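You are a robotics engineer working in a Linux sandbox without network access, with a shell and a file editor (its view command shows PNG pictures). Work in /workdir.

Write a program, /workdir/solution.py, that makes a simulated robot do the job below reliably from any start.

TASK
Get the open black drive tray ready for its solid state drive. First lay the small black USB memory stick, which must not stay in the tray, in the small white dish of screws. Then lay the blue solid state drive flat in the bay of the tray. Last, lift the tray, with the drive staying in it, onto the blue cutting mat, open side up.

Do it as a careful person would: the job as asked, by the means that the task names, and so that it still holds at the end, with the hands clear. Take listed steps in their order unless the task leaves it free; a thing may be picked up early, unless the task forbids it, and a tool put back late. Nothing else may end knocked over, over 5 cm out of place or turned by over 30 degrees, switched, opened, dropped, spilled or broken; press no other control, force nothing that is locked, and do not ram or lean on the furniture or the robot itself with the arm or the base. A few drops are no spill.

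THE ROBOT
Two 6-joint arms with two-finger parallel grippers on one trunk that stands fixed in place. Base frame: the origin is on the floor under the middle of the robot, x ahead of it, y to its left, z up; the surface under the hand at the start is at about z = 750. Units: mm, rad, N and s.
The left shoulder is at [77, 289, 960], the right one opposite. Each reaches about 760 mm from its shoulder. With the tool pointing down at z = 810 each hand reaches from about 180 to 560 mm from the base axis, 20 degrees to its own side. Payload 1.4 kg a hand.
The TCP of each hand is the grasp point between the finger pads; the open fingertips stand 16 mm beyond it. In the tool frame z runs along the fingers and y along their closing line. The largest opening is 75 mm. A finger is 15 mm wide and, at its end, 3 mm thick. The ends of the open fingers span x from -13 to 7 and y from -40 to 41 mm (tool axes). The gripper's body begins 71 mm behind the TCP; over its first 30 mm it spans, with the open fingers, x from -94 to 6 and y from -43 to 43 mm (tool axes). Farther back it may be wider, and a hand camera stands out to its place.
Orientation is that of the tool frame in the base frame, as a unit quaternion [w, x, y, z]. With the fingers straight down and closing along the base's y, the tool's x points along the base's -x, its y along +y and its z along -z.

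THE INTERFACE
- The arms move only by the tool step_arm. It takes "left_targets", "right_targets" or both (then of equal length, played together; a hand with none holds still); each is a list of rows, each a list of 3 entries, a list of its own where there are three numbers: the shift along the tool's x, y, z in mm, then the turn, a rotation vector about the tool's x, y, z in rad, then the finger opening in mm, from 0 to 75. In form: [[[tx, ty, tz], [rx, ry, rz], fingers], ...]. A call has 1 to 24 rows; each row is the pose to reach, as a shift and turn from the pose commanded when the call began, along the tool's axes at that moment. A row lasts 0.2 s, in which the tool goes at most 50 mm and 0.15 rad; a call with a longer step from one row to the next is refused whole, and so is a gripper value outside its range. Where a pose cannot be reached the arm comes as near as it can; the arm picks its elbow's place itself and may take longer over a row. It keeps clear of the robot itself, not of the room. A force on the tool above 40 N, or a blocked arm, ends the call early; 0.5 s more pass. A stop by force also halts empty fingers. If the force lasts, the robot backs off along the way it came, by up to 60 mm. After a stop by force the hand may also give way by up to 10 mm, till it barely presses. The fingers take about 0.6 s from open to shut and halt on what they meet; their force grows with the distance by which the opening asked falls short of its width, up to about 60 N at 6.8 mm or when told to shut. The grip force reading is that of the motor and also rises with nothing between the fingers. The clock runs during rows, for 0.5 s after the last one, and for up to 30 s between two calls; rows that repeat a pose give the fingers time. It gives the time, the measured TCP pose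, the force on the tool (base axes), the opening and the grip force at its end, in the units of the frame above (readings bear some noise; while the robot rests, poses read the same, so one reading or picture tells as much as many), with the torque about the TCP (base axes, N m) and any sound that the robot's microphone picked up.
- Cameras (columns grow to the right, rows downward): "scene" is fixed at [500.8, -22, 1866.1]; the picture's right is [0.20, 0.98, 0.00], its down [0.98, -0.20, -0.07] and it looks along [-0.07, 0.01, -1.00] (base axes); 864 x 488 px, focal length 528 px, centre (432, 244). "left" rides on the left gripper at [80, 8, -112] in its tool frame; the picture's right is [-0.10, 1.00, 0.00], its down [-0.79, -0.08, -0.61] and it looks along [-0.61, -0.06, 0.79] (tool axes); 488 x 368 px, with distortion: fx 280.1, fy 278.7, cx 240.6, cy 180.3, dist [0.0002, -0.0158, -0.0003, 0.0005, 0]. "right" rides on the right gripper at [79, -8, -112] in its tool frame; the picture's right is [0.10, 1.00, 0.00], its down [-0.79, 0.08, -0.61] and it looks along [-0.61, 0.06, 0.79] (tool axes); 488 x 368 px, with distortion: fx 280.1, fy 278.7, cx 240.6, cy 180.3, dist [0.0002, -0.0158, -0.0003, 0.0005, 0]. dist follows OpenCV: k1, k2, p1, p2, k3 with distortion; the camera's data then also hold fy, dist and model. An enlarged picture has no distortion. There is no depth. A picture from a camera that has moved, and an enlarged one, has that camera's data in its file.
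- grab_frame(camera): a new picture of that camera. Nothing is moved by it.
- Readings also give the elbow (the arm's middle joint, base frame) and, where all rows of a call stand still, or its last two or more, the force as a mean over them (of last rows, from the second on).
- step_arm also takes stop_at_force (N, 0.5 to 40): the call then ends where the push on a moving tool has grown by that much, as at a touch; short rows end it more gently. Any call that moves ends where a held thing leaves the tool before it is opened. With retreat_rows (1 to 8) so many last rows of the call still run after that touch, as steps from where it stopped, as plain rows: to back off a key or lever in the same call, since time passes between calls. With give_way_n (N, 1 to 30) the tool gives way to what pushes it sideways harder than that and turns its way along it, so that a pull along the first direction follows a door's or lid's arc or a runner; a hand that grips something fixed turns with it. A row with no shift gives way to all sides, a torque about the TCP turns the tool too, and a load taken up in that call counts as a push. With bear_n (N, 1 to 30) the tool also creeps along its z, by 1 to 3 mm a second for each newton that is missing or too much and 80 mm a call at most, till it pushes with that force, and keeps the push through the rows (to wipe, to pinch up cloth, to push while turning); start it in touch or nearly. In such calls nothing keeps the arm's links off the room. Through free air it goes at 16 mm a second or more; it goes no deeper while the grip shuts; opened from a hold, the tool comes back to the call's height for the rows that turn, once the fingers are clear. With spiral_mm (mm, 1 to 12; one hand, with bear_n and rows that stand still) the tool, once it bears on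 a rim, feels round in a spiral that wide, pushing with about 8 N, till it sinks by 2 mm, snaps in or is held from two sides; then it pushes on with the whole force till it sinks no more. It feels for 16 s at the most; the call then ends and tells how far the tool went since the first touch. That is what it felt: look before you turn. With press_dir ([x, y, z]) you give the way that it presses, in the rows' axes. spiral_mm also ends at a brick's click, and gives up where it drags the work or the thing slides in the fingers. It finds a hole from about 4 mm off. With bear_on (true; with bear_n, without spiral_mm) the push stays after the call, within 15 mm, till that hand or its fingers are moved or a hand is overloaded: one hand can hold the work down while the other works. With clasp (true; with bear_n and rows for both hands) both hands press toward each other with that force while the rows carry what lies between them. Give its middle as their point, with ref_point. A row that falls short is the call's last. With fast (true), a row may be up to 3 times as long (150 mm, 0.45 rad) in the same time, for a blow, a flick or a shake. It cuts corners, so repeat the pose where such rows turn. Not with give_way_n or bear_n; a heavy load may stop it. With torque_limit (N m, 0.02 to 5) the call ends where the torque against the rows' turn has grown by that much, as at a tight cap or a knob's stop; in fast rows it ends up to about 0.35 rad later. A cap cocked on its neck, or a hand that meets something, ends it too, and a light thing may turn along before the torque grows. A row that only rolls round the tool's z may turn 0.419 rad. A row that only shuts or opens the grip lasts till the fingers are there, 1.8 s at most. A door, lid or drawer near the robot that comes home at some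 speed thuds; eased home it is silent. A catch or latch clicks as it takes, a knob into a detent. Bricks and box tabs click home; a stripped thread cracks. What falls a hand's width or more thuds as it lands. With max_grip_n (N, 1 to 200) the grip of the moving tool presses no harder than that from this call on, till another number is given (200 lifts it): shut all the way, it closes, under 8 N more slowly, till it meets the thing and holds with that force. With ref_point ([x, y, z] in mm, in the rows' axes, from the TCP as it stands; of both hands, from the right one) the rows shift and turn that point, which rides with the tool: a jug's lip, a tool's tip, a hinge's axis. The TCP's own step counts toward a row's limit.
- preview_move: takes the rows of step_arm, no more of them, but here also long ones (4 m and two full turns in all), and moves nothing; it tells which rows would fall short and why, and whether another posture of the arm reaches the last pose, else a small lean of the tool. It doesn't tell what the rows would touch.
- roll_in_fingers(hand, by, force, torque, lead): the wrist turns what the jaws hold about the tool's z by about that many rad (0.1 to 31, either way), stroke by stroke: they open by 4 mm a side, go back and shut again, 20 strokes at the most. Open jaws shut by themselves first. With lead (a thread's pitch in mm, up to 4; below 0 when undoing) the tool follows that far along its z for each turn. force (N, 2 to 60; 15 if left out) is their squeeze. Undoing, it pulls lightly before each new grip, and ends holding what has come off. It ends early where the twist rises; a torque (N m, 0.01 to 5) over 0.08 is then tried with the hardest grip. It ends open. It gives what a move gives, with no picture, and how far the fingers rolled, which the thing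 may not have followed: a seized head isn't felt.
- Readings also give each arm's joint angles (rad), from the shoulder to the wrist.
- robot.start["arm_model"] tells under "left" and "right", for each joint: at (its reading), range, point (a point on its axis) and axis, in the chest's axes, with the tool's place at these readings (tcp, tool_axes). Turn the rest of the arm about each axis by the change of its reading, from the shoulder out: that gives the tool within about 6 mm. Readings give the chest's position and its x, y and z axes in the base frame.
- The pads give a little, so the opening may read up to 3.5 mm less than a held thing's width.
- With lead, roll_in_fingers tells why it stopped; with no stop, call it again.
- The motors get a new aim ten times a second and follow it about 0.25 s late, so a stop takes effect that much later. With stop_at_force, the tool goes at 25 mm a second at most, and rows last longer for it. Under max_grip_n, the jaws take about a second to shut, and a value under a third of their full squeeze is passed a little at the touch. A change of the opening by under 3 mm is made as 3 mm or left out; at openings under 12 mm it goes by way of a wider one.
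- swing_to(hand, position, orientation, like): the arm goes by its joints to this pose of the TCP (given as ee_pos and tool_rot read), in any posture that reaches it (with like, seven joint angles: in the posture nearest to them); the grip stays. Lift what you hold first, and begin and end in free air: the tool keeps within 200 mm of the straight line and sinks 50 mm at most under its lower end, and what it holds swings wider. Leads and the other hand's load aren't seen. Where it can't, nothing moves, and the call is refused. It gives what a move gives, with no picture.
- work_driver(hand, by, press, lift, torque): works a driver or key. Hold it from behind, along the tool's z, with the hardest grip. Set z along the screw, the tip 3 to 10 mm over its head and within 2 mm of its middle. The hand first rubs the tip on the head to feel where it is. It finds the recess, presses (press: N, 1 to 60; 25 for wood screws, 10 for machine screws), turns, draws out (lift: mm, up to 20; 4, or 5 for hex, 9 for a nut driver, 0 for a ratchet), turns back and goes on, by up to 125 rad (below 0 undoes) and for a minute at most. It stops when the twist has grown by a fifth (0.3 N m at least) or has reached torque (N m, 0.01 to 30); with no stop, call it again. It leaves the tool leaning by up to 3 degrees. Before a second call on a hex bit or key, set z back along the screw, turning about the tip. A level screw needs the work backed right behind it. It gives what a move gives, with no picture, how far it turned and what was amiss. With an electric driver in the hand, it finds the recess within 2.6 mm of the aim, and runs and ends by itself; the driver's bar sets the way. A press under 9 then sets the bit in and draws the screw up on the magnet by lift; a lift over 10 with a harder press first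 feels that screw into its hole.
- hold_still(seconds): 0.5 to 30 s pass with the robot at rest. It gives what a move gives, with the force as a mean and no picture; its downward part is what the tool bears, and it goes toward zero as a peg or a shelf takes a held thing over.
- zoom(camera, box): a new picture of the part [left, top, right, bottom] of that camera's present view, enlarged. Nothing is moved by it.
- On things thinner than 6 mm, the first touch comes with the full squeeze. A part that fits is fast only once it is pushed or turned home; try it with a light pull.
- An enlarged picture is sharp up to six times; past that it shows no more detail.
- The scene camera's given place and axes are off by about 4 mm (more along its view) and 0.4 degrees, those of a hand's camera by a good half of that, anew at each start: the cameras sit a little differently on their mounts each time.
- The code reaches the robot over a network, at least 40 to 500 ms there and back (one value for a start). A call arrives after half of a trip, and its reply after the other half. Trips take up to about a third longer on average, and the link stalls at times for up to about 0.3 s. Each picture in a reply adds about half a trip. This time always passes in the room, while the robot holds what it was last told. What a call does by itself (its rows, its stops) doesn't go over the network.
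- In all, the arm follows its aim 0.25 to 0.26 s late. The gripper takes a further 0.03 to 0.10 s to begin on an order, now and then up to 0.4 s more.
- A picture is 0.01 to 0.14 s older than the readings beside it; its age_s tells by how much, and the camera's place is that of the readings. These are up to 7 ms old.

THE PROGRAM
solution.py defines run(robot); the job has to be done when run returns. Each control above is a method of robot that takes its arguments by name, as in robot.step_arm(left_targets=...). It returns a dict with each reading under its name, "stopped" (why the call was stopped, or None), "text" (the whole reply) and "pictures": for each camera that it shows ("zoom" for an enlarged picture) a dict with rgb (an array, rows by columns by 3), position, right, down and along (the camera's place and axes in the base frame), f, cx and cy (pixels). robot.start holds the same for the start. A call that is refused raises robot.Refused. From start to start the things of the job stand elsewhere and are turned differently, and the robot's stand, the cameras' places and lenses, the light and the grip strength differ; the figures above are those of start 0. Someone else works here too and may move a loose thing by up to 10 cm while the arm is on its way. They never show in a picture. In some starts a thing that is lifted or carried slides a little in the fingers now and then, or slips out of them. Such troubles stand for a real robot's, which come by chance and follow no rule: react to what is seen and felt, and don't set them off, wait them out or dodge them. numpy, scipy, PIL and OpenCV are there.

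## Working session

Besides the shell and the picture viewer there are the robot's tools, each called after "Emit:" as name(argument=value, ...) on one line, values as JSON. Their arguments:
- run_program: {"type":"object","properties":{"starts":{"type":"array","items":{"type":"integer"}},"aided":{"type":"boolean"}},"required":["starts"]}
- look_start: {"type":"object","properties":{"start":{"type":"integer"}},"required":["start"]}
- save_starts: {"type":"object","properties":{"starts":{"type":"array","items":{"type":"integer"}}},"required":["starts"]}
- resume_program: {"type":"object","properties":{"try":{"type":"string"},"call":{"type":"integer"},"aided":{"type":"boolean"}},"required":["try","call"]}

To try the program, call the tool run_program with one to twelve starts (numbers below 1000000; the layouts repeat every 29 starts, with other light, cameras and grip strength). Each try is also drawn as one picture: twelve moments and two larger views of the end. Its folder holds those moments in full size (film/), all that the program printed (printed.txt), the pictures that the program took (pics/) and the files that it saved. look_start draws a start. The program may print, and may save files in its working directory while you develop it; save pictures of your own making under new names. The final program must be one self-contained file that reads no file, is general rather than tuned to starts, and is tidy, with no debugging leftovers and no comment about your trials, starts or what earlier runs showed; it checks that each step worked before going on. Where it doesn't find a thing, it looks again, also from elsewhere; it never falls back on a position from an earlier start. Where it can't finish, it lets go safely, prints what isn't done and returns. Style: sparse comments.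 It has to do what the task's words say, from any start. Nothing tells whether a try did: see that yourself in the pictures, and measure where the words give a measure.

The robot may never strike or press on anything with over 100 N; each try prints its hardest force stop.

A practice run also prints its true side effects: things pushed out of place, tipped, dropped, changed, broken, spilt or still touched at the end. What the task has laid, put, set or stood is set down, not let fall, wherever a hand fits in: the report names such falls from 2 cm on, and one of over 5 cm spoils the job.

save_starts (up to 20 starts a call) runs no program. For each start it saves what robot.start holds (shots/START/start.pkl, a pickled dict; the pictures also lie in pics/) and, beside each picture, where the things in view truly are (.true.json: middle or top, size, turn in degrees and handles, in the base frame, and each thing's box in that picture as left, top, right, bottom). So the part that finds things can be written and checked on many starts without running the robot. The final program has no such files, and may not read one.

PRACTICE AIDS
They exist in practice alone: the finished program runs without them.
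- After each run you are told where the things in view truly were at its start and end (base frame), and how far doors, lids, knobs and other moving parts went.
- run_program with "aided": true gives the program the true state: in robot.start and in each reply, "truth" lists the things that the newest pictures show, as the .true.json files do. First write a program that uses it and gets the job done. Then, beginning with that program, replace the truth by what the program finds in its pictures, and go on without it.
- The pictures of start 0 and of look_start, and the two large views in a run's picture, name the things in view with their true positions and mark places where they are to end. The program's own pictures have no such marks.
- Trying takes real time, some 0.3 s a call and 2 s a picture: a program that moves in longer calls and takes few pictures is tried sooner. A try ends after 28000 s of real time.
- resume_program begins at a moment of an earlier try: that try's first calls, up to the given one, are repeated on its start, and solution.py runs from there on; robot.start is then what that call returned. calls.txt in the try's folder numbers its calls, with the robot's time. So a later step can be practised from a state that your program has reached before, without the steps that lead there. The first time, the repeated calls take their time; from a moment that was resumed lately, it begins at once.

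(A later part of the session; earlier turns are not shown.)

View /workdir/dev/a.png

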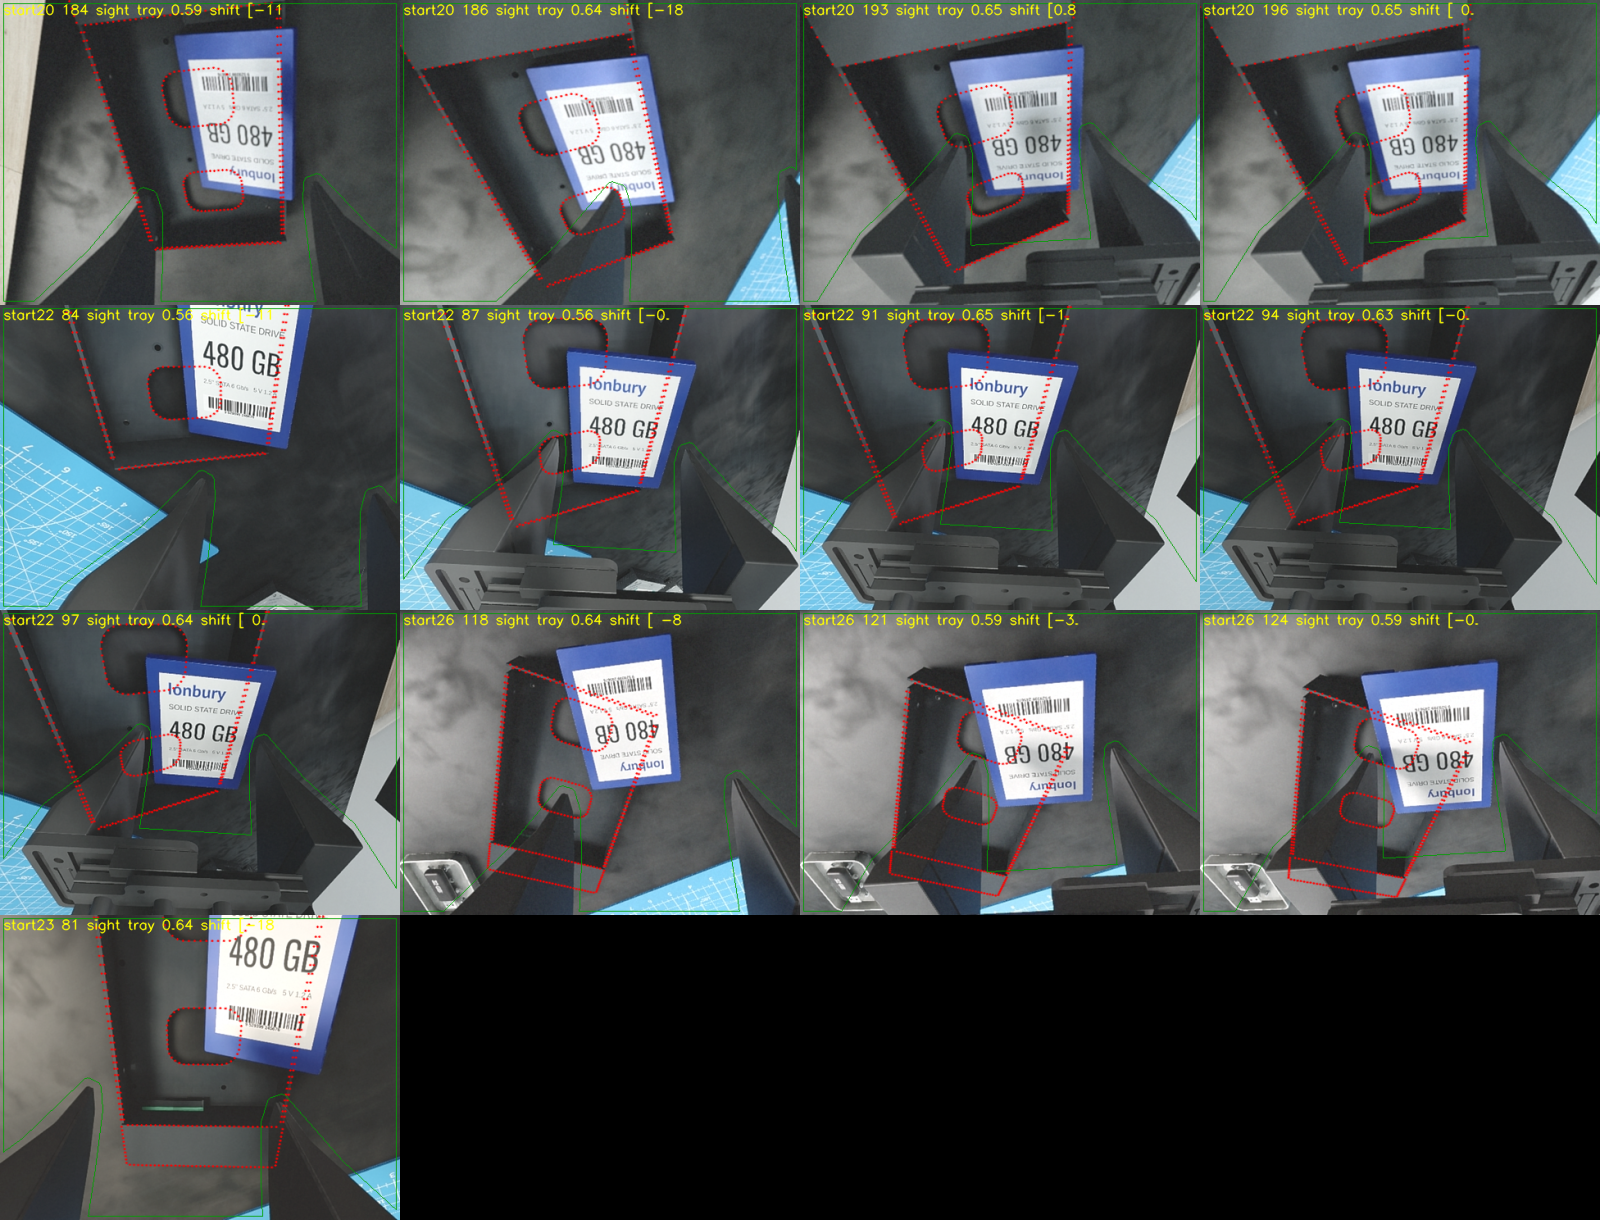

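```bash
cd /workdir/dev; ls -la; wc -l kin.py view.py shapes.py track.py arm.py eyes.py transfer.py job.py hook.py build.py; cat build.py hook.py
```

```text
total 259116
drwxr-xr-x 3 agent agent      4096 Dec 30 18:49 .
drwxr-xr-x 7 agent agent      4096 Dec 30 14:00 ..
-rw-r--r-- 1 agent agent   2407322 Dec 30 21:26 a.png
-rw-r--r-- 1 agent agent      9975 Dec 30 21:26 arm.py
-rw-r--r-- 1 agent agent   1888307 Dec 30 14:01 b.png
-rw-r--r-- 1 agent agent       931 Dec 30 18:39 build.py
-rw-r--r-- 1 agent agent   1510556 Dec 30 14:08 c.png
-rw-r--r-- 1 agent agent      4081 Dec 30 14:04 collect_main.py
-rw-r--r-- 1 agent agent       193 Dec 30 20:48 d0.txt
-rw-r--r-- 1 agent agent       689 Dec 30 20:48 d1.txt
-rw-r--r-- 1 agent agent       461 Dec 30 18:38 d2.txt
-rw-r--r-- 1 agent agent        78 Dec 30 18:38 d3.txt
-rw-r--r-- 1 agent agent      1668 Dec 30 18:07 devlog.py
-rw-r--r-- 1 agent agent      2699 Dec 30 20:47 dry.py
-rw-r--r-- 1 agent agent      2164 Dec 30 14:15 exp2.py
-rw-r--r-- 1 agent agent      1356 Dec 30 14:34 exp3.py
-rw-r--r-- 1 agent agent      1366 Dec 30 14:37 exp4.py
-rw-r--r-- 1 agent agent       851 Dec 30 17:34 exp5.py
-rw-r--r-- 1 agent agent      8666 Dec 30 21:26 eyes.py
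-rw-r--r-- 1 agent agent  13084945 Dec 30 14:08 fing.pkl
-rw-r--r-- 1 agent agent       936 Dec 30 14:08 fing.py
-rw-r--r-- 1 agent agent      3644 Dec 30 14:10 fing2.py
-rw-r--r-- 1 agent agent 220421312 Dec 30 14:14 fits.pkl
-rw-r--r-- 1 agent agent   3238063 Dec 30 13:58 h.png
-rw-r--r-- 1 agent agent      1436 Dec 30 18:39 hook.py
-rw-r--r-- 1 agent agent      2225 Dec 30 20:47 job.py
-rw-r--r-- 1 agent agent      3837 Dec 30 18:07 kin.py
-rw-r--r-- 1 agent agent   5384513 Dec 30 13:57 m0.png
-rw-r--r-- 1 agent agent   5606331 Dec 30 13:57 m1.png
-rw-r--r-- 1 agent agent   5788738 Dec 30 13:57 m2.png
-rw-r--r-- 1 agent agent   5697598 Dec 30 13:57 m3.png
-rw-r--r-- 1 agent agent       782 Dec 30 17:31 moves.py
-rw-r--r-- 1 agent agent       457 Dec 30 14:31 nom.pkl
drwxr-xr-x 2 agent agent      4096 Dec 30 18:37 old
-rw-r--r-- 1 agent agent       770 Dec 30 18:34 q.py
-rw-r--r-- 1 agent agent      6164 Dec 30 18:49 shapes.py
-rw-r--r-- 1 agent agent      1300 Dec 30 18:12 show.py
-rw-r--r-- 1 agent agent       828 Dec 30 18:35 slips.py
-rw-r--r-- 1 agent agent       803 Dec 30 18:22 sumup.py
-rw-r--r-- 1 agent agent      1662 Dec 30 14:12 t1.py
-rw-r--r-- 1 agent agent      5787 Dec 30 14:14 t1.txt
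-rw-r--r-- 1 agent agent      1873 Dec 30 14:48 t10.py
-rw-r--r-- 1 agent agent       704 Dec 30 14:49 t11.py
-rw-r--r-- 1 agent agent       726 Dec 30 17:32 t12.py
-rw-r--r-- 1 agent agent      1316 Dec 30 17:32 t13.py
-rw-r--r-- 1 agent agent      1995 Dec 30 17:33 t14.py
-rw-r--r-- 1 agent agent       930 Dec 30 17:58 t15.py
-rw-r--r-- 1 agent agent      1145 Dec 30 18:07 t16.py
-rw-r--r-- 1 agent agent      1075 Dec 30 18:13 t17.py
-rw-r--r-- 1 agent agent      1111 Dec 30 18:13 t18.py
-rw-r--r-- 1 agent agent       826 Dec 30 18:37 t19.py
-rw-r--r-- 1 agent agent      1687 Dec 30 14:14 t2.py
-rw-r--r-- 1 agent agent       877 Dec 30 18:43 t20.py
-rw-r--r-- 1 agent agent       598 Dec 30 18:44 t21.py
-rw-r--r-- 1 agent agent       591 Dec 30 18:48 t22.py
-rw-r--r-- 1 agent agent      1064 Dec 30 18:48 t23.py
-rw-r--r-- 1 agent agent       764 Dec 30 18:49 t24.py
-rw-r--r-- 1 agent agent       585 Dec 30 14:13 t3.py
-rw-r--r-- 1 agent agent      1010 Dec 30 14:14 t4.py
-rw-r--r-- 1 agent agent      1034 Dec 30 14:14 t5.py
-rw-r--r-- 1 agent agent       959 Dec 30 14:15 t6.py
-rw-r--r-- 1 agent agent       984 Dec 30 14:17 t7.py
-rw-r--r-- 1 agent agent       424 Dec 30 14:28 t8.py
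-rw-r--r-- 1 agent agent       940 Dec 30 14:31 t9.py
-rw-r--r-- 1 agent agent      2333 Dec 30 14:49 tplan.py
-rw-r--r-- 1 agent agent      1255 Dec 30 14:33 tplan2.py
-rw-r--r-- 1 agent agent      7732 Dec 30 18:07 track.py
-rw-r--r-- 1 agent agent     15910 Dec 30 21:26 transfer.py
-rw-r--r-- 1 agent agent      3123 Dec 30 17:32 util.py
-rw-r--r-- 1 agent agent      2943 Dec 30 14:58 view.py
  118 kin.py
   62 view.py
  111 shapes.py
  144 track.py
  206 arm.py
  174 eyes.py
  342 transfer.py
   59 job.py
   27 hook.py
   20 build.py
 1263 total
import sys,re
main=sys.argv[1]; dev='dev' in sys.argv[2:]; drop=[a for a in sys.argv[2:] if a.startswith('{')]
out=[]
for f in ['kin','view','shapes','track','arm']+(['eyes','transfer'] if main=='job' else [])+[main]+(['devlog'] if dev else [])+(['hook'] if drop else []):
    s=open(f'/workdir/dev/{f}.py').read()
    s=re.sub(r'(?m)^from \w+ import \*\n','',s)
    if not dev: s=re.sub(r'(?m)^.*# DEV\n','',s)
    out.append(s.strip('\n'))
if drop: out.append('DROP = '+drop[0])
if 'stop' in sys.argv: out.append('''_round = Job.clear_hands
def clear_hands(self):
    _round(self)
    if HOOK['done'] == set(DROP):
        t = self.eyes.seen['tray']; v = self.eyes.overhead(t[:2, 3], (150, 150)); log('after', view=v, shape=TRAY, T=t); raise SystemExit
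Job.clear_hands = clear_hands
_run2 = run
def run(robot):
    try: _run2(robot)
    except SystemExit: pass''')
open('/workdir/solution.py','w').write('\n\n\n'.join(out)+'\n')
_send, _carry = Arm.send, Transfer.carry
HOOK = dict(on=None, done=set())
def _outside(P):
    d = np.abs(P[:2]) - (94.5, 53)
    return np.linalg.norm(np.maximum(d, 0)) + min(d.max(), 0)
def carry(self):
    HOOK['on'] = self if self.thing.name in DROP and self.thing.name not in HOOK['done'] else None
    try: _carry(self)
    finally: HOOK['on'] = None
def send(self, aims, **o):
    t = HOOK['on']
    if t:
        rng = np.random.default_rng(int(abs(self.robot.start['left_ee_pos'][0]) * 1000 + abs(self.robot.start['right_ee_pos'][1]) * 77) + len(t.thing.name))
        lo, hi = DROP[t.thing.name]; d = rng.uniform(lo, hi)
        tray = t.eyes.seen['tray']
        if t.thing is STICK and hi > 200: tray, d = t.F, d - 200
        ds = [_outside((inv(tray) @ T @ t.H)[:3, 3]) for T in aims]
        if t.thing is STICK and hi > 200: ds = [np.linalg.norm((inv(tray) @ T @ t.H)[:2, 3]) for T in aims]
        hit = [k for k, x in enumerate(ds) if (x < d if t.thing is DRIVE or hi > 200 else x > d)]
        if hit and np.linalg.norm((aims[-1] - aims[0])[:2, 3]) > 20:
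            k = hit[0]; HOOK['done'].add(t.thing.name); HOOK['on'] = None
            log('DROP', t.thing.name, round(d), 'at', round(ds[k]))
            _send(self, aims[:k + 1])
            self.grip(75 if t.thing is DRIVE else 40); self.grip(0)
            raise Trouble('dropped on purpose')
    _send(self, aims, **o)
Arm.send, Transfer.carry = send, carry
```

```bash
cd /workdir/dev; cat kin.py view.py shapes.py
```

```text
from itertools import dropwhile, product

import cv2
import numpy as np

PI = np.pi


def rotv(v):
    return cv2.Rodrigues(np.asarray(v, float))[0]


def logm(R):
    w = np.array([R[2, 1] - R[1, 2], R[0, 2] - R[2, 0], R[1, 0] - R[0, 1]]) / 2
    s, c = np.linalg.norm(w), (np.trace(R) - 1) / 2
    if c < -0.99:
        return cv2.Rodrigues(np.ascontiguousarray(R))[0].ravel()
    return w if s < 1e-9 else w / s * np.arctan2(s, c)


def rz(a):
    return rotv([0, 0, a])


def pose(R=None, p=(0, 0, 0)):
    T = np.eye(4)
    if R is not None:
        T[:3, :3] = R
    T[:3, 3] = p
    return T


def inv(T):
    return pose(T[:3, :3].T, -T[:3, :3].T @ T[:3, 3])


def apply(T, P):
    return np.asarray(P, float) @ T[:3, :3].T + T[:3, 3]


def wrap(a):
    return (a + PI) % (2 * PI) - PI


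def nearest_rotation(M):
    u, _, vt = np.linalg.svd(M)
    return u @ vt


def quat_pose(p, q):
    w, v = q[0], np.array(q[1:], float)
    n = np.linalg.norm(v)
    return pose(rotv(v / max(n, 1e-9) * 2 * np.arctan2(n, w)), p)


def yaw_of(T):
    return np.arctan2(-T[0, 1], T[1, 1])


def raised(T, dz):
    return pose(T[:3, :3], T[:3, 3] + (0, 0, dz))


def down(yaw, pitch=0.0):
    return rz(yaw) @ np.diag([-1.0, 1, -1]) @ rotv([0, -pitch, 0])


class Chain:
    MIDDLE = np.array([0, 0, PI / 2, 0, PI / 2, 0])

    def __init__(self, model, chest):
        use = [i for i, a in enumerate(model['axis']) if np.linalg.norm(a) > 0.5]
        self.q0 = np.array(model['at'])[use]
        self.limits = np.array(model['range'])[use]
        self.points = np.array(model['point'])[use] + chest
        axes = np.array(model['axis'])[use]
        self.axes = axes / np.linalg.norm(axes, axis=1)[:, None]
        self.T0 = pose(nearest_rotation(np.array(model['tool_axes']).T), np.array(model['tcp']) + chest)
        T, p, a = self.fk(self.MIDDLE, True)
        self.base = p[0, :2]
        self.sign = np.sign([a[0, 2], a[4, 2], a[5, 0]])
        self.R0 = np.round(T[:3, :3])
        wrist = np.array([p[4, 0], p[4, 1], p[5, 2]])
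        self.wrist = apply(inv(T), wrist)
        self.shoulder = np.array([p[1, 0] - p[0, 0], p[1, 2]])
        self.upper = p[2, 2] - p[1, 2]
        fore = p[3] - p[2]
        self.fore, self.crook = np.hypot(fore[0], fore[2]), np.arctan2(fore[2], fore[0])
        self.hand = wrist[0] - p[3, 0]

    def fk(self, q, full=False):
        T, points, axes = np.eye(4), [], []
        for p, a, d in zip(self.points, self.axes, q - self.q0):
            points.append(apply(T, p))
            axes.append(T[:3, :3] @ a)
            R = rotv(a * d)
            T = T @ pose(R, p - R @ p)
        return (T @ self.T0, np.array(points), np.array(axes)) if full else T @ self.T0

    def ik(self, T):
        """Joint angles for a pose, and how far the nearest joint is from its end (below 0: out of reach)."""
        w = apply(T, self.wrist)
        dx, dy = w[:2] - self.base
        azimuth = np.arctan2(dy, dx)
        M = rz(-azimuth) @ T[:3, :3] @ self.R0.T
        dip = np.arctan2(-M[2, 0], M[0, 0])
        swing = np.arcsin(np.clip(M[1, 0], -1, 1))
        roll = np.arctan2(-M[1, 2], M[1, 1])
        r = np.hypot(dx, dy) - self.hand * np.cos(dip) - self.shoulder[0]
        h = w[2] + self.hand * np.sin(dip) - self.shoulder[1]
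        c = (r * r + h * h - self.upper ** 2 - self.fore ** 2) / (2 * self.upper * self.fore)
        bend = np.arccos(np.clip(c, -1, 1))
        q2 = np.arctan2(r, h) - np.arctan2(self.fore * np.sin(bend), self.upper + self.fore * np.cos(bend))
        q3 = bend + self.crook
        q = np.array([azimuth * self.sign[0], q2, q3, dip - q2 - q3 + PI / 2,
                      PI / 2 + swing * self.sign[1], roll * self.sign[2]])
        room = min((q - self.limits[:, 0]).min(), (self.limits[:, 1] - q).min(), bend - 0.3 if c < 1 else 0.7 - c)
        return q, room
from kin import *


GREY, BLUE, TINT, CYAN = range(4)


class View:
    """A picture with its lens, its place (camera to base) and a mask of the pixels that may be used."""

    def __init__(self, pic):
        self.rgb = np.ascontiguousarray(pic['rgb'])
        self.h, self.w = self.rgb.shape[:2]
        axes = np.array([pic['right'], pic['down'], pic['along']], float).T
        self.T = pose(nearest_rotation(axes), pic['position'])
        self.f = np.array([pic['f'], pic.get('fy', pic['f'])], float)
        self.c = np.array([pic['cx'], pic['cy']], float) - 0.5
        self.dist = np.array(pic.get('dist', np.zeros(5)), float)
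        r, g, b = cv2.split(self.rgb.astype(np.float32))
        self.layers = [np.log(0.35 * r + 0.5 * g + 0.15 * b + 25), np.log(b + 25), 2 * (b - g) / (b + g + 30),
                       ((g > r + 25) & (b > r + 45) & (g > 120)).astype(np.float32)]
        self.free = np.pad(np.ones((self.h - 8, self.w - 8), np.uint8), 4)

    def pixels(self, C):
        z = np.maximum(C[..., 2], 1.0)
        x, y = np.clip(C[..., 0] / z, -1.6, 1.6), np.clip(C[..., 1] / z, -1.6, 1.6)
        if self.dist.any():
            k1, k2, p1, p2, k3 = self.dist
            r = x * x + y * y
            x, y = x * k + 2 * p1 * x * y + p2 * (r + 2 * x * x), y * k + 2 * p2 * x * y + p1 * (r + 2 * y * y)
        return np.stack([x, y], -1) * self.f + self.c

    def project(self, P):
        return self.pixels(apply(inv(self.T), P))

    def on_plane(self, uv, z):
        xy = (np.asarray(uv, float) - self.c) / self.f
        d = np.concatenate([xy, np.ones_like(xy[..., :1])], -1) @ self.T[:3, :3].T
        return self.T[:3, 3] + d * ((z - self.T[2, 3]) / d[..., 2])[..., None]

    def plan(self, image, F, xs, ys, z=0.0):
        """The image as it lies on the plane z of frame F; rows follow ys, columns xs."""
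        X, Y = np.meshgrid(xs, ys)
        uv = self.project(apply(F, np.stack([X, Y, np.full_like(X, z, dtype=float)], -1))).astype(np.float32)
        return cv2.remap(image, uv[..., 0], uv[..., 1], cv2.INTER_LINEAR)

    def hide(self, P):
        """Masks what the convex body with these corners covers."""
        hull = cv2.convexHull(np.round(self.project(P)).astype(np.int32))
        cv2.fillConvexPoly(self.free, hull, 0)
        cv2.polylines(self.free, [hull], True, 0, 7)

    def sample(self, image, uv):
        i, j = np.clip(np.round(uv).astype(int), 0, [self.w - 1, self.h - 1]).T
        return image[j, i]

    def box(self, P, least):
        """The part of the picture that shows these points, at least so many pixels across."""
        uv = np.clip(self.project(P), 0, [self.w, self.h])
        half = np.minimum(np.maximum(np.ptp(uv, axis=0), least), [self.w, self.h]) / 2
        middle = np.clip((uv.min(0) + uv.max(0)) / 2, half, [self.w, self.h] - half)
        return [int(a) for a in np.r_[middle - half, middle + half]]
from view import *


def line(a, b, z, step=4.0):
    """Edge samples (point, normal, direction) from a to b; the normal points to the right of the way."""
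    a, b = np.array(a, float), np.array(b, float)
    length = np.linalg.norm(b - a)
    n = max(1, int(round(length / step)))
    d = (b - a) / length
    return np.array([[*(a + (b - a) * (k + 0.5) / n), z, d[1], -d[0], 0, d[0], d[1], 0] for k in range(n)])


def ring(x0, x1, y0, y1, z, r=0.0, step=3.0):
    """Samples round a rectangle with rounded corners; the normals point outward."""
    gap = max(r, 1.0)
    parts = [line((x0 + gap, y0), (x1 - gap, y0), z, step), line((x1 - gap, y1), (x0 + gap, y1), z, step),
             line((x1, y0 + gap), (x1, y1 - gap), z, step), line((x0, y1 - gap), (x0, y0 + gap), z, step)]
    n = int(round(r * PI / 2 / step))
    for k, (x, y) in enumerate([(x1 - r, y1 - r), (x0 + r, y1 - r), (x0 + r, y0 + r), (x1 - r, y0 + r)]):
        for a in (k + (np.arange(n) + 0.5) / max(n, 1)) * PI / 2:
            c, s = np.cos(a), np.sin(a)
            parts.append([[x + r * c, y + r * s, z, c, s, 0, -s, c, 0]])
    return np.vstack(parts)


def block(xs, ys, zs):
    return np.array([[x, y, z] for x in xs for y in ys for z in zs], float)


class Shape:
    """The edges of a thing that stands on z = 0.

    Each group is (samples, sign, layer): sign 1 is brighter inside, -1 darker, 0 either.
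    Levels are the heights whose edges serve the first search; solids are boxes that hide edges.
    mark(mean) rates the colours from 0 to 1, given mean(layer, points).
    """

    def __init__(self, name, size, groups, levels=(), enough=0.6, cell=2.0, yaws=PI, solids=(), mark=lambda mean: 1):
        self.name, self.levels, self.enough, self.cell, self.yaws = name, levels, enough, cell, yaws
        self.solids, self.mark = np.array(solids, float), mark
        self.P, self.N, self.D = np.hsplit(np.vstack([g[0] for g in groups]), 3)
        self.sign, self.layer = (np.concatenate([np.full(len(g[0]), g[k]) for g in groups]) for k in (1, 2))
        self.corners = block((-0.5, 0.5), (-0.5, 0.5), (0, 1)) * size
        self.half, self.radius = self.corners[-1, :2], np.hypot(*size[:2]) / 2
        self.rim = self.P[self.P[:, 2] > 10]

    def around(self, T, margin):
        return apply(T, self.corners + np.sign(self.corners) * (margin, margin, 0))

    def seen_from(self, eye):
        seen = np.ones(len(self.P), bool)
        ray = eye - self.P
        ray[np.abs(ray) < 1e-6] = 1e-6
        for box in self.solids:
            a, b = (box[0::2] + 0.25 - self.P) / ray, (box[1::2] - 0.25 - self.P) / ray
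            seen &= np.maximum(np.minimum(a, b).max(1), 0) > np.maximum(a, b).min(1)
        return seen


def tray_shape(windows):
    side, end = RIM - 0.9, RIM + 0.6
    plate, walls = block((68, 86), range(-45, 46, 15), (RIM,)), block(range(-85, 56, 20), (-48, 48), (RIM,))
    outer = [line((-88, -52.8), (59, -52.8), side), line((59, 52.8), (-88, 52.8), side),
             line((-94.7, 52), (-94.7, -52), end), line((94.3, -52), (94.3, 52), end, 3),
             line((60, -52.8), (94, -52.8), end, 3), line((94, 52.8), (60, 52.8), end, 3)]
    inner = [line((59, -51.1), (-88, -51.1), side), line((-88, 51.1), (59, 51.1), side),
             line((-93.2, -50), (-93.2, 50), end), line((60.1, 50), (60.1, -50), end, 3)]
    outer += [ring(x, x + 36, -22.8, 23.3, FLOOR, 12) for x in windows]
    return Shape('tray', (189, 106, RIM), [(np.vstack(outer), 0, GREY), (np.vstack(inner), 1, GREY)],
                 levels=(RIM, FLOOR), enough=0.55,
                 mark=lambda mean: min(1.1 - mean(CYAN, plate), (5.1 - mean(GREY, walls)) / 0.5),
                 solids=[(-88, 60, -52.8, -51.1, 0, side), (-88, 60, 51.1, 52.8, 0, side),
                         (-94.7, -93.2, -53, 53, 0, RIM), (60.1, 94.3, -52.8, 52.8, 0, RIM)])


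TABLE, FLOOR, RIM = 750.0, 5.0, 31.0
BAY = pose(None, (-16.4, 0, FLOOR))
TRAY, FULL_TRAY = tray_shape((-78, -7)), tray_shape(())
BORDER, LABEL = ring(-46.5, 44, -31.5, 31.5, 7)[:, :3], ring(-39, 33, -24, 24, 7)[:, :3]
DRIVE = Shape('drive', (100, 70, 7), [
    (ring(-50, 50, -35, 35, 6.8), 1, BLUE), (ring(-43.1, 37.1, -28.1, 28.1, 7.1), 1, GREY)],
    levels=(7,), enough=0.7, mark=lambda mean: (mean(TINT, BORDER) - mean(TINT, LABEL)) / 0.2)
LIP, HOLLOW = ring(-43.7, 43.7, -30.7, 30.7, 13, 10)[:, :3], ring(-39, 39, -26, 26, 9, 8)[:, :3]
GROUND = ring(-50, 50, -37, 37, 8, 14)[:, :3]
DISH = Shape('dish', (90, 64, 13), [
    (ring(-44.6, 44.6, -31.6, 31.6, 13, 10.5), 1, GREY), (ring(-42.9, 42.9, -29.9, 29.9, 12.8, 9), -1, GREY)],
    levels=(13,), enough=0.6, yaws=PI / 2,
    mark=lambda mean: min((mean(GREY, LIP) - max(4.7, mean(GREY, GROUND))) / 0.6, 1.2 - 2 * mean(CYAN, HOLLOW)))
LETTERS, SHELL = block(range(-19, -1), (-1, 0, 1), (9,)), block(range(-19, -1), (-4.5, 4.5), (9,))
STICK = Shape('stick', (58, 18, 9), [
    (ring(-29, 15.5, -8.6, 8.6, 7, 3, 2), 0, GREY), (ring(15.5, 29, -6, 6, 6.7, 0, 1.5), 0, GREY),
    (ring(-19.7, -1.2, -2.3, 2.3, 9, 0, 1.5), 1, GREY)],
    levels=(8,), enough=0.55, cell=1.0,
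    mark=lambda mean: min(0.75 + max(mean(GREY, LETTERS) - mean(GREY, SHELL), 0) / 0.8, 1.6 - 4 * mean(TINT, SHELL)))

# A finger's far and near edge in the tool frame; y counts outward from its inner face.
FINGER = np.array([(-31.8, 0, -25), (-25, 0, -12), (-19.7, 0, -3), (-15.6, 0, 3), (-10.85, 0, 8), (-7.4, 0, 12),
                   (-3.7, 0, 15.5), (1.2, 0.3, 16), (5.8, 0.1, 16), (7, 2.4, 15), (7, 3.6, 10), (7, 5, 2),
                   (7, 6.4, -6), (7, 7.4, -12), (7, 12.6, -25)])


def fingers(gap):
    """The outline of both fingers as a hand's camera sees it."""
    samples = []
    for side in (-1, 1):
        outline = (FINGER + [0, gap / 2 + 0.14, 0]) * [1, side, 1]
        for k, (a, b) in enumerate(zip(outline, outline[1:])):
            outward = (0, -side, 0) if k < 6 else (0, 0, 1) if k < 8 else (0, side, 0.5)
            n = int(np.linalg.norm(b - a) / 1.2) * (3 if k in (6, 7, 8) else 1)
            samples += [[*(a + (b - a) * (i + 0.5) / n), *outward, *(b - a)] for i in range(n)]
    return Shape('fingers', (0, 0, 0), [(np.array(samples), -1, GREY)])
```

```bash
cd /workdir/dev; cat track.py arm.py
```

```text
from shapes import *


def search(view, shape, F, reach, yaws, count):
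    """Likely poses of a shape that stands on frame F's plane within reach (x, y) of its origin."""
    cell = shape.cell
    half = int(shape.radius / cell) + 2
    nx, ny = (int(r / cell) + half for r in reach)
    xs, ys = ((np.arange(3 * (2 * n + 1)) - 3 * n - 1) * cell / 3 for n in (nx, ny))
    image = cv2.GaussianBlur(view.layers[shape.layer[0]], (0, 0), 0.8)
    fields = []
    for z in shape.levels:
        plan = view.plan(image, F, xs, ys, z)
        gx, gy = cv2.Sobel(plan, -1, 1, 0) / 8, cv2.Sobel(plan, -1, 0, 1) / 8
        weight = cv2.erode(view.plan(view.free, F, xs, ys, z), None) / (gx * gx + gy * gy + (0.012 * cell) ** 2)
        for part in ((gx * gx - gy * gy) * weight, 2 * gx * gy * weight):
            part = cv2.resize(part.astype(np.float32), (2 * nx + 1, 2 * ny + 1), interpolation=cv2.INTER_AREA)
            fields.append(cv2.GaussianBlur(part, (0, 0), 1.0))
    fields = np.dstack(fields)
    peaks = []
    for yaw in np.arange(-yaws, yaws, 2.6 * cell / shape.radius):
        P, N = shape.P @ rz(yaw).T, shape.N @ rz(yaw).T
        template = np.zeros((2 * half + 1, 2 * half + 1, fields.shape[2]), np.float32)
        for k, z in enumerate(shape.levels):
            use = np.abs(P[:, 2] - z) < 1.5
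            i, j = np.round(P[use, :2].T / cell).astype(int) + half
            np.add.at(template, (j, i, 2 * k), N[use, 0] ** 2 - N[use, 1] ** 2)
            np.add.at(template, (j, i, 2 * k + 1), 2 * N[use, 0] * N[use, 1])
        score = cv2.matchTemplate(fields, template, cv2.TM_CCORR) / len(P)
        for _ in range(4):
            _, top, _, (i, j) = cv2.minMaxLoc(score)
            x, y = (i + half - nx) * cell, (j + half - ny) * cell
            peaks.append((top * (1 + marked(view, shape, F @ pose(rz(yaw), (x, y, 0)))), x, y, yaw))
            cv2.circle(score, (i, j), 4, -1, -1)
    found = []
    for peak in sorted(peaks, reverse=True):
        if all(np.hypot(peak[1] - o[1], peak[2] - o[2]) > 3.5 * cell or abs(wrap(peak[3] - o[3])) > 0.2
               for o in found):
            found.append(peak)
            if len(found) == count:
                break
    return [F @ pose(rz(yaw), (x, y, 0)) for _, x, y, yaw in found]


def marked(view, shape, T):
    """How well the shape's colours show at this pose, from 0 to 1."""
    def mean(layer, P):
        uv = view.project(apply(T, P))
        free = view.sample(view.free, uv)
        return float(view.sample(view.layers[layer], uv) @ free) / max(int(free.sum()), 1)
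    return np.clip(shape.mark(mean), 0, 1)


def edge_offsets(view, uv, normal, sign, layer, span):
    """For each sample: how far along its normal the strongest edges lie (pixels), and their strengths."""
    step = 0.5 if span < 8 else 1.0
    t = np.arange(-int(span / step) - 4, int(span / step) + 5) * step
    along = normal[:, ::-1] * [1, -1]
    profile = np.zeros((len(uv), len(t)), np.float32)
    for k in np.unique(layer):
        use = layer == k
        for s in (-2, -1, 0, 1, 2):
            Q = ((uv + along * s)[use, None] + normal[use, None] * t[:, None]).astype(np.float32)
            profile[use] += cv2.remap(view.layers[k], Q[..., 0], Q[..., 1], cv2.INTER_LINEAR,
                                      borderMode=cv2.BORDER_REPLICATE) / 5
    slope = np.gradient(cv2.GaussianBlur(profile, (0, 1), 0.7 / step), step, axis=1)
    slope = np.where(sign[:, None] == 0, np.abs(slope), np.maximum(-slope * sign[:, None], 0))
    left, mid, right, t = slope[:, 2:-4], slope[:, 3:-3], slope[:, 4:-2], t[3:-3]
    peak = mid * ((mid >= left) & (mid > right))
    offset = t + step * np.clip((left - right) / np.minimum(2 * (left - 2 * mid + right), -1e-9), -0.5, 0.5)
    order = np.argsort(-peak, axis=1)[:, :4]
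    peak, offset = np.take_along_axis(peak, order, 1), np.take_along_axis(offset, order, 1)
    return offset, peak ** 2 / (peak ** 2 + 0.015 ** 2) * np.sqrt(peak / (peak[:, :1] + 1e-6))


def solve_edges(A, offset, strength, slack, pull, width, guesses):
    """The step x for which most samples meet an edge (A x = offset), sought from several guesses."""
    stiff = np.diag(slack ** -2)
    spread = np.linalg.cholesky(np.linalg.inv(A.T @ A / len(A) * 6 / (0.4 * width) ** 2 + stiff))
    x = np.random.default_rng(0).normal(size=(guesses, A.shape[1])) @ spread.T
    x[0] = 0
    for sigma in np.geomspace(max(0.25 * width, 1.0), 0.9, 9):
        w = strength * np.exp(-0.5 * ((offset - (x @ A.T)[..., None]) / sigma) ** 2)
        w /= (w.sum(-1, keepdims=True) + 0.3) * (2.5 * sigma) ** 2
        H = (A.T * w.sum(-1)[:, None]) @ A + stiff
        x = np.linalg.solve(H, ((w * offset).sum(-1) @ A + stiff @ pull)[..., None])[..., 0]
    met = (strength * np.exp(-0.5 * ((offset - (x @ A.T)[..., None]) / 1.2) ** 2)).max(-1).mean(-1)
    k = np.argmax(met - 0.003 * (((x - pull) / slack) ** 2).sum(1))
    return x[k], met[k]


def fit(view, shape, T, slack, spans=(4.5, 2, 1, 0.75), least=0.2):
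    """Moves a pose until the shape's edges lie on the picture's; returns a score and the pose.

    slack is the expected error along and about the shape's own axes, spans are search widths in cells,
    least is the share of the edges that must show.
    """
    prior, slack, score = T, np.array(slack, float), 0.0
    for span in spans:
        C = inv(view.T) @ T
        uv = view.pixels(apply(C, shape.P))
        use = shape.seen_from(inv(C)[:3, 3]) & (view.sample(view.free, uv) > 0)
        if use.mean() < least or C[2, 3] < 50:
            return 0.0, T
        P, uv = shape.P[use], uv[use]
        J = np.stack([view.pixels(apply(C, P + e * 0.1)) - uv for e in np.eye(3)], -1) * 10
        normal = np.einsum('nij,nj->ni', J, shape.D[use])[:, ::-1] * [1, -1]
        outward = np.sign(np.einsum('ni,nij,nj->n', normal, J, shape.N[use]))
        normal *= (outward / (np.linalg.norm(normal, axis=1) + 1e-9))[:, None]
        g = np.einsum('ni,nij->nj', normal, J)
        width = max(3.0, span * shape.cell * view.f[0] / C[2, 3])
        offset, strength = edge_offsets(view, uv, normal, shape.sign[use], shape.layer[use], width)
        E = inv(T) @ prior
        x, score = solve_edges(np.hstack([g, np.cross(P, g)]), offset, strength, slack,
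                               np.r_[E[:3, 3], logm(E[:3, :3])], width, 24 if span > 1.5 else 1)
        T = T @ pose(rotv(x[3:]), x[:3])
        score *= min(1.0, 0.8 + use.mean() - least)
    return score * marked(view, shape, T), T


def best(options):
    return max(options, key=lambda option: option[0])


def locate(view, shape, F, reach, slack, yaws=PI, count=5):
    """The best fit (score, pose) of a shape on frame F's plane."""
    return best(fit(view, shape, T, slack) for T in search(view, shape, F, reach, min(yaws, shape.yaws), count))


def find_mat(view):
    """The blue mat's frame and half sizes, or None."""
    hue, saturation, value = cv2.split(cv2.cvtColor(cv2.blur(view.rgb, (3, 3)), cv2.COLOR_RGB2HSV))
    blue = (hue > 85) & (hue < 110) & (saturation > 50) & (value > 110)
    if blue.sum() < 2000:
        return None
    blue &= (value > 0.7 * np.median(value[blue])) & (saturation > 0.5 * np.median(saturation[blue]))
    blue = cv2.morphologyEx(blue.astype(np.uint8), cv2.MORPH_CLOSE, np.ones((3, 3)))
    blue = cv2.morphologyEx(blue, cv2.MORPH_OPEN, np.ones((7, 7)))
    outlines = cv2.findContours(blue, cv2.RETR_EXTERNAL, cv2.CHAIN_APPROX_SIMPLE)[0]
    if not outlines:
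        return None
    P = view.on_plane(max(outlines, key=cv2.contourArea)[:, 0], TABLE + 3)
    (x, y), size, angle = cv2.minAreaRect(P[:, :2].astype(np.float32))
    return (pose(rz(np.radians(angle)), (x, y, TABLE + 3)), np.array(size) / 2) if min(size) > 180 else None
from track import *


LEANS = (0, -0.1, 0.1, -0.2, 0.2, -0.35, 0.35, -0.5, -0.7)


class Trouble(Exception):
    pass


class Arm:
    """One arm. Poses are where the hand is believed to be: the readings, corrected by the skew that pictures show."""

    FRICTION = np.array([4, 12, 6, 4.5, 5.5, 4.5]) / 1000
    BREAKAWAY = np.array([3.5, 2, 2, 9, 6, 2.7]) / 1000
    JAW = np.array([(7, 3, 16), (-4, 3, 16), (7, 6, -4), (-20, 4, -4), (7, 13, -25), (-32, 12, -25), (7, 19, -40),
                    (-48, 22, -42), (8, 24, -55), (-66, 31, -64), (8, 24, -85), (-66, 24, -85)])
    BODY = block((-100, 0), (-45, 45), (-74, -100))

    def __init__(self, robot, side):
        start = robot.start
        self.robot, self.side = robot, side
        self.chain = Chain(start['arm_model'][side], np.array(start['chest position']))
        self.note(start)
        self.aim, self.opening = self.read, 75.0
        self.sag, self.skew = np.zeros(6), np.zeros(3)
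        self.lens = View(start['pictures'][side])
        self.nominal = self.mount = inv(self.read) @ self.lens.T
        self.calibrated = False
        sign = 1 if side == 'left' else -1
        self.home = pose(down(sign), (230, sign * 500, 980))

    def note(self, reply):
        self.read = quat_pose(reply[self.side + '_ee_pos'], reply[self.side + '_tool_rot'])
        self.gap = reply[self.side + '_finger_gap']

    def bearing(self, T):
        x, y = T[:2, 3] - self.chain.base
        return np.arctan2(y, x)

    def skewed(self, T, sign=1):
        return pose(rotv(sign * rz(self.bearing(T)) @ self.skew) @ T[:3, :3], T[:3, 3])

    @property
    def tool(self):
        return self.skewed(self.read)

    def level(self, X):
        """Learns the hand's skew from the pose of a thing that lies flat; returns that pose, corrected."""
        seen = inv(self.tool) @ X
        turn = rz(-self.bearing(self.read))
        self.skew = logm(rotv(turn @ np.cross(X[:3, 2], (0, 0, 1))) @ rotv(self.skew))
        return self.tool @ seen

    def ease(self, T, opening=75):
        """1 where a pose is well within reach and clear of the robot's stand, below 0 where it is not."""
        T = self.skewed(T, -1)
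        jaw = self.JAW + (0, opening / 2, 0)
        x, y, z = apply(T, np.vstack([jaw, jaw * (1, -1, 1), self.BODY, self.nominal[:3, 3] + (2, 0, -4)])).T
        ahead, above = x - 165, np.maximum(z - 859, 795 - z)
        plate = np.where((ahead > 0) & (above > 0), np.hypot(ahead, above), np.maximum(ahead, above))
        clear = np.minimum(plate, np.hypot(x - self.chain.base[0], y - self.chain.base[1]) - 72)
        clear[-1] -= 22
        return min(self.chain.ik(T)[1] / 0.25, clear.min() / 16, 1.0)

    def leaned(self, T):
        """The pose, leaned no more than it takes to bring it well within reach."""
        across = rz(self.bearing(T))[:, 1]
        poses = [pose(rotv(lean * across) @ T[:3, :3], T[:3, 3]) for lean in LEANS]
        return max(poses, key=lambda P: min(self.ease(P, self.opening), 0.8))

    def between(self, A, B, ts):
        """Poses on an arc round the shoulder that keeps the tool's lean."""
        ends = []
        for T in (A, B):
            bearing = self.bearing(T)
            ends.append([bearing, np.hypot(*(T[:2, 3] - self.chain.base)), T[2, 3], wrap(yaw_of(T) - bearing)])
        a, b = np.array(ends)
        lean = rz(-yaw_of(A)) @ A[:3, :3]
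        turn = logm(lean.T @ rz(-yaw_of(B)) @ B[:3, :3])
        poses = []
        for t in ts:
            bearing, r, z, yaw = a + (b - a) * t
            poses.append(pose(rz(bearing + yaw) @ lean @ rotv(turn * t),
                              [*(self.chain.base + r * rz(bearing)[:2, 0]), z]))
        return poses

    def send(self, aims, **options):
        steps = [inv(self.aim) @ T for T in aims]
        rows = [[D[:3, 3].tolist(), logm(D[:3, :3]).tolist(), self.opening] for D in steps]
        try:
            reply = self.robot.step_arm(**{self.side + '_targets': rows}, **options)
        except self.robot.Refused as refusal:
            raise Trouble(f'a move was refused: {refusal}')
        self.note(reply)
        self.aim = aims[-1]
        if reply['stopped'] or any('out of reach' in key for key in reply):
            self.aim = self.read
            raise Trouble(f'the {self.side} arm stopped short: {reply["stopped"] or "out of reach"}')

    def move(self, T, pace=40.0, learn=0.2):
        """Goes to a pose at up to pace mm a row, aiming ahead by what friction and sag hold the joints back."""
        chain, A, B = self.chain, self.read, self.skewed(T, -1)
        path = self.between(A, B, np.linspace(0, 1, 9))
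        steps = [inv(a) @ b for a, b in zip(path, path[1:])]
        rows = 12 * max(max(np.linalg.norm(D[:3, 3]), 350 * np.linalg.norm(logm(D[:3, :3]))) for D in steps) / pace
        legs = int(rows / 23) + 1
        u = np.linspace(0, 1, int(rows / legs) + 2)[1:]
        for leg in range(legs):
            q, lag, aims = chain.ik(self.read)[0], np.zeros(6), []
            for W in self.between(self.read, B, u * u * (3 - 2 * u) / (legs - leg)):
                last, q = q, chain.ik(W)[0]
                lag += (np.sign(q - last) * self.FRICTION - lag) * (1 - np.exp(-np.abs(q - last) / self.BREAKAWAY))
                aims.append(chain.fk(q + lag + self.sag) @ inv(chain.fk(q)) @ W)
            q0, a0 = chain.ik(self.read)[0], chain.ik(self.aim)[0]  # DEV
            self.send(aims + aims[-1:])
            LOG.append(('move', SPY[0].n, self.side, q0, a0, q, chain.ik(self.aim)[0], chain.ik(self.read)[0], lag.copy(), self.sag.copy(), W[:3, 3] - self.read[:3, 3], len(aims)))  # DEV
            self.sag += learn * np.clip(q - chain.ik(self.read)[0], -0.03, 0.03)

    def miss(self, T):
        return T[:3, 3] - self.read[:3, 3]

    def near(self, T, play):
        """Whether the hand is within play of a pose along the fingers' closing line, and nearly so otherwise."""
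        return abs(self.miss(T) @ T[:3, 1]) < play and np.linalg.norm(self.miss(T)) < play + 2

    def settle(self, T, play):
        for _ in range(5):
            self.move(T, 20)
            if self.near(T, play):
                return

    def lower(self, T, slack):
        """Goes gently down to a pose; tells whether the hand came within slack of its height."""
        self.move(T, 8, learn=0)
        if -slack < self.miss(T)[2] < -1.2:
            self.move(T, 8, learn=0)
        log('lower', (self.miss(T) @ T[:3, :3]).round(1))  # DEV
        return self.miss(T)[2] > -slack

    def touch_down(self, gap, press, depth):
        """Sinks until the hand trails its aim by press mm, and takes that push off again."""
        start = self.read[2, 3] - self.aim[2, 3]
        for step in [gap + press] + [3] * int(depth / 3):
            self.send([raised(self.aim, -dz) for dz in np.linspace(0, step, int(step / 2) + 2)[1:]])
            trail = self.read[2, 3] - self.aim[2, 3] - start
            log('touch', step, round(trail, 1), self.read[:3, 3].round(1))  # DEV
            if trail > press:
                self.send([raised(self.aim, trail)])
                return
        raise Trouble('nothing was felt under the hand')

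    def grip(self, opening, force=200):
        self.opening = float(opening)
        self.send([self.aim] * (5 if opening == 0 else 3), max_grip_n=force)

    def picture(self, P=None):
        """A picture from the hand, enlarged round the points P."""
        if P is None:
            view = View(self.robot.grab_frame(camera=self.side)['pictures'][self.side])
        else:
            self.lens.T = self.tool @ self.mount
            view = View(self.robot.zoom(camera=self.side, box=self.lens.box(P, 140))['pictures']['zoom'])
        drift = inv(self.read) @ view.T @ inv(self.nominal)
        log('drift', self.side, drift[:3, 3].round(2), (1000 * logm(drift[:3, :3])).round(1))  # DEV
        self.nominal = pose(rotv(logm(drift[:3, :3]) / 3), drift[:3, 3] / 3) @ self.nominal
        self.read = view.T @ inv(self.nominal)
        view.T = self.tool @ self.mount
        return view

    def look(self, P=None, load=None):
        """Such a picture with the hand masked, and a load that has these corners in the tool's frame."""
        view = self.picture(P)
        for side in (-1, 1):
            for part in (self.JAW[:6], self.JAW[4:]):
                finger = np.vstack([part + (1, self.gap / 2, 1), part * (1, 0, 1) + (-1, self.gap / 2 - 1, 1)])
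                view.hide(apply(self.tool, finger * (1, side, 1)))
        view.hide(apply(self.tool, block((-94, 8), (-62, 62), (-62, -90))))
        if load is not None:
            view.hide(apply(self.tool, load))
        return view

    def calibrate(self, bright):
        """Finds the camera's true place on the hand from the fingers' outline against the bright ground there."""
        toward = self.bearing(bright)
        for back, turn in ((190, 0), (150, 0.15), (220, -0.15)):
            if self.calibrated:
                return
            T = pose(down(toward + turn, 0.45), (*bright[:2, 3], TABLE + 130) - back * rz(toward)[:, 0])
            while self.ease(T) < 1 and T[0, 3] > 350:
                T[:3, 3] -= 10 * rz(toward)[:, 0]
            self.move(T)
            outline = fingers(self.gap)
            view = self.picture(apply(self.tool, outline.P * (1, 1.2, 1) + (0, 0, 12)))
            view.T = self.nominal
            score, T = fit(view, outline, np.eye(4), (4, 4, 4, 0.002, 0.002, 0.002), (4, 1.6, 1, 0.75))
            log('calibrate', self.side, round(score, 2), T[:3, 3].round(1), view=view, shape=outline, T=T)  # DEV
            if score > outline.enough:
                self.mount, self.calibrated = inv(T) @ self.nominal, True

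    def park(self):
        if np.linalg.norm(self.miss(self.home)) > 40:
            if self.read[2, 3] < TABLE + 130:
                self.move(self.leaned(raised(self.tool, TABLE + 140 - self.read[2, 3])), 25)
            self.opening = 75.0
            self.move(self.home)
```

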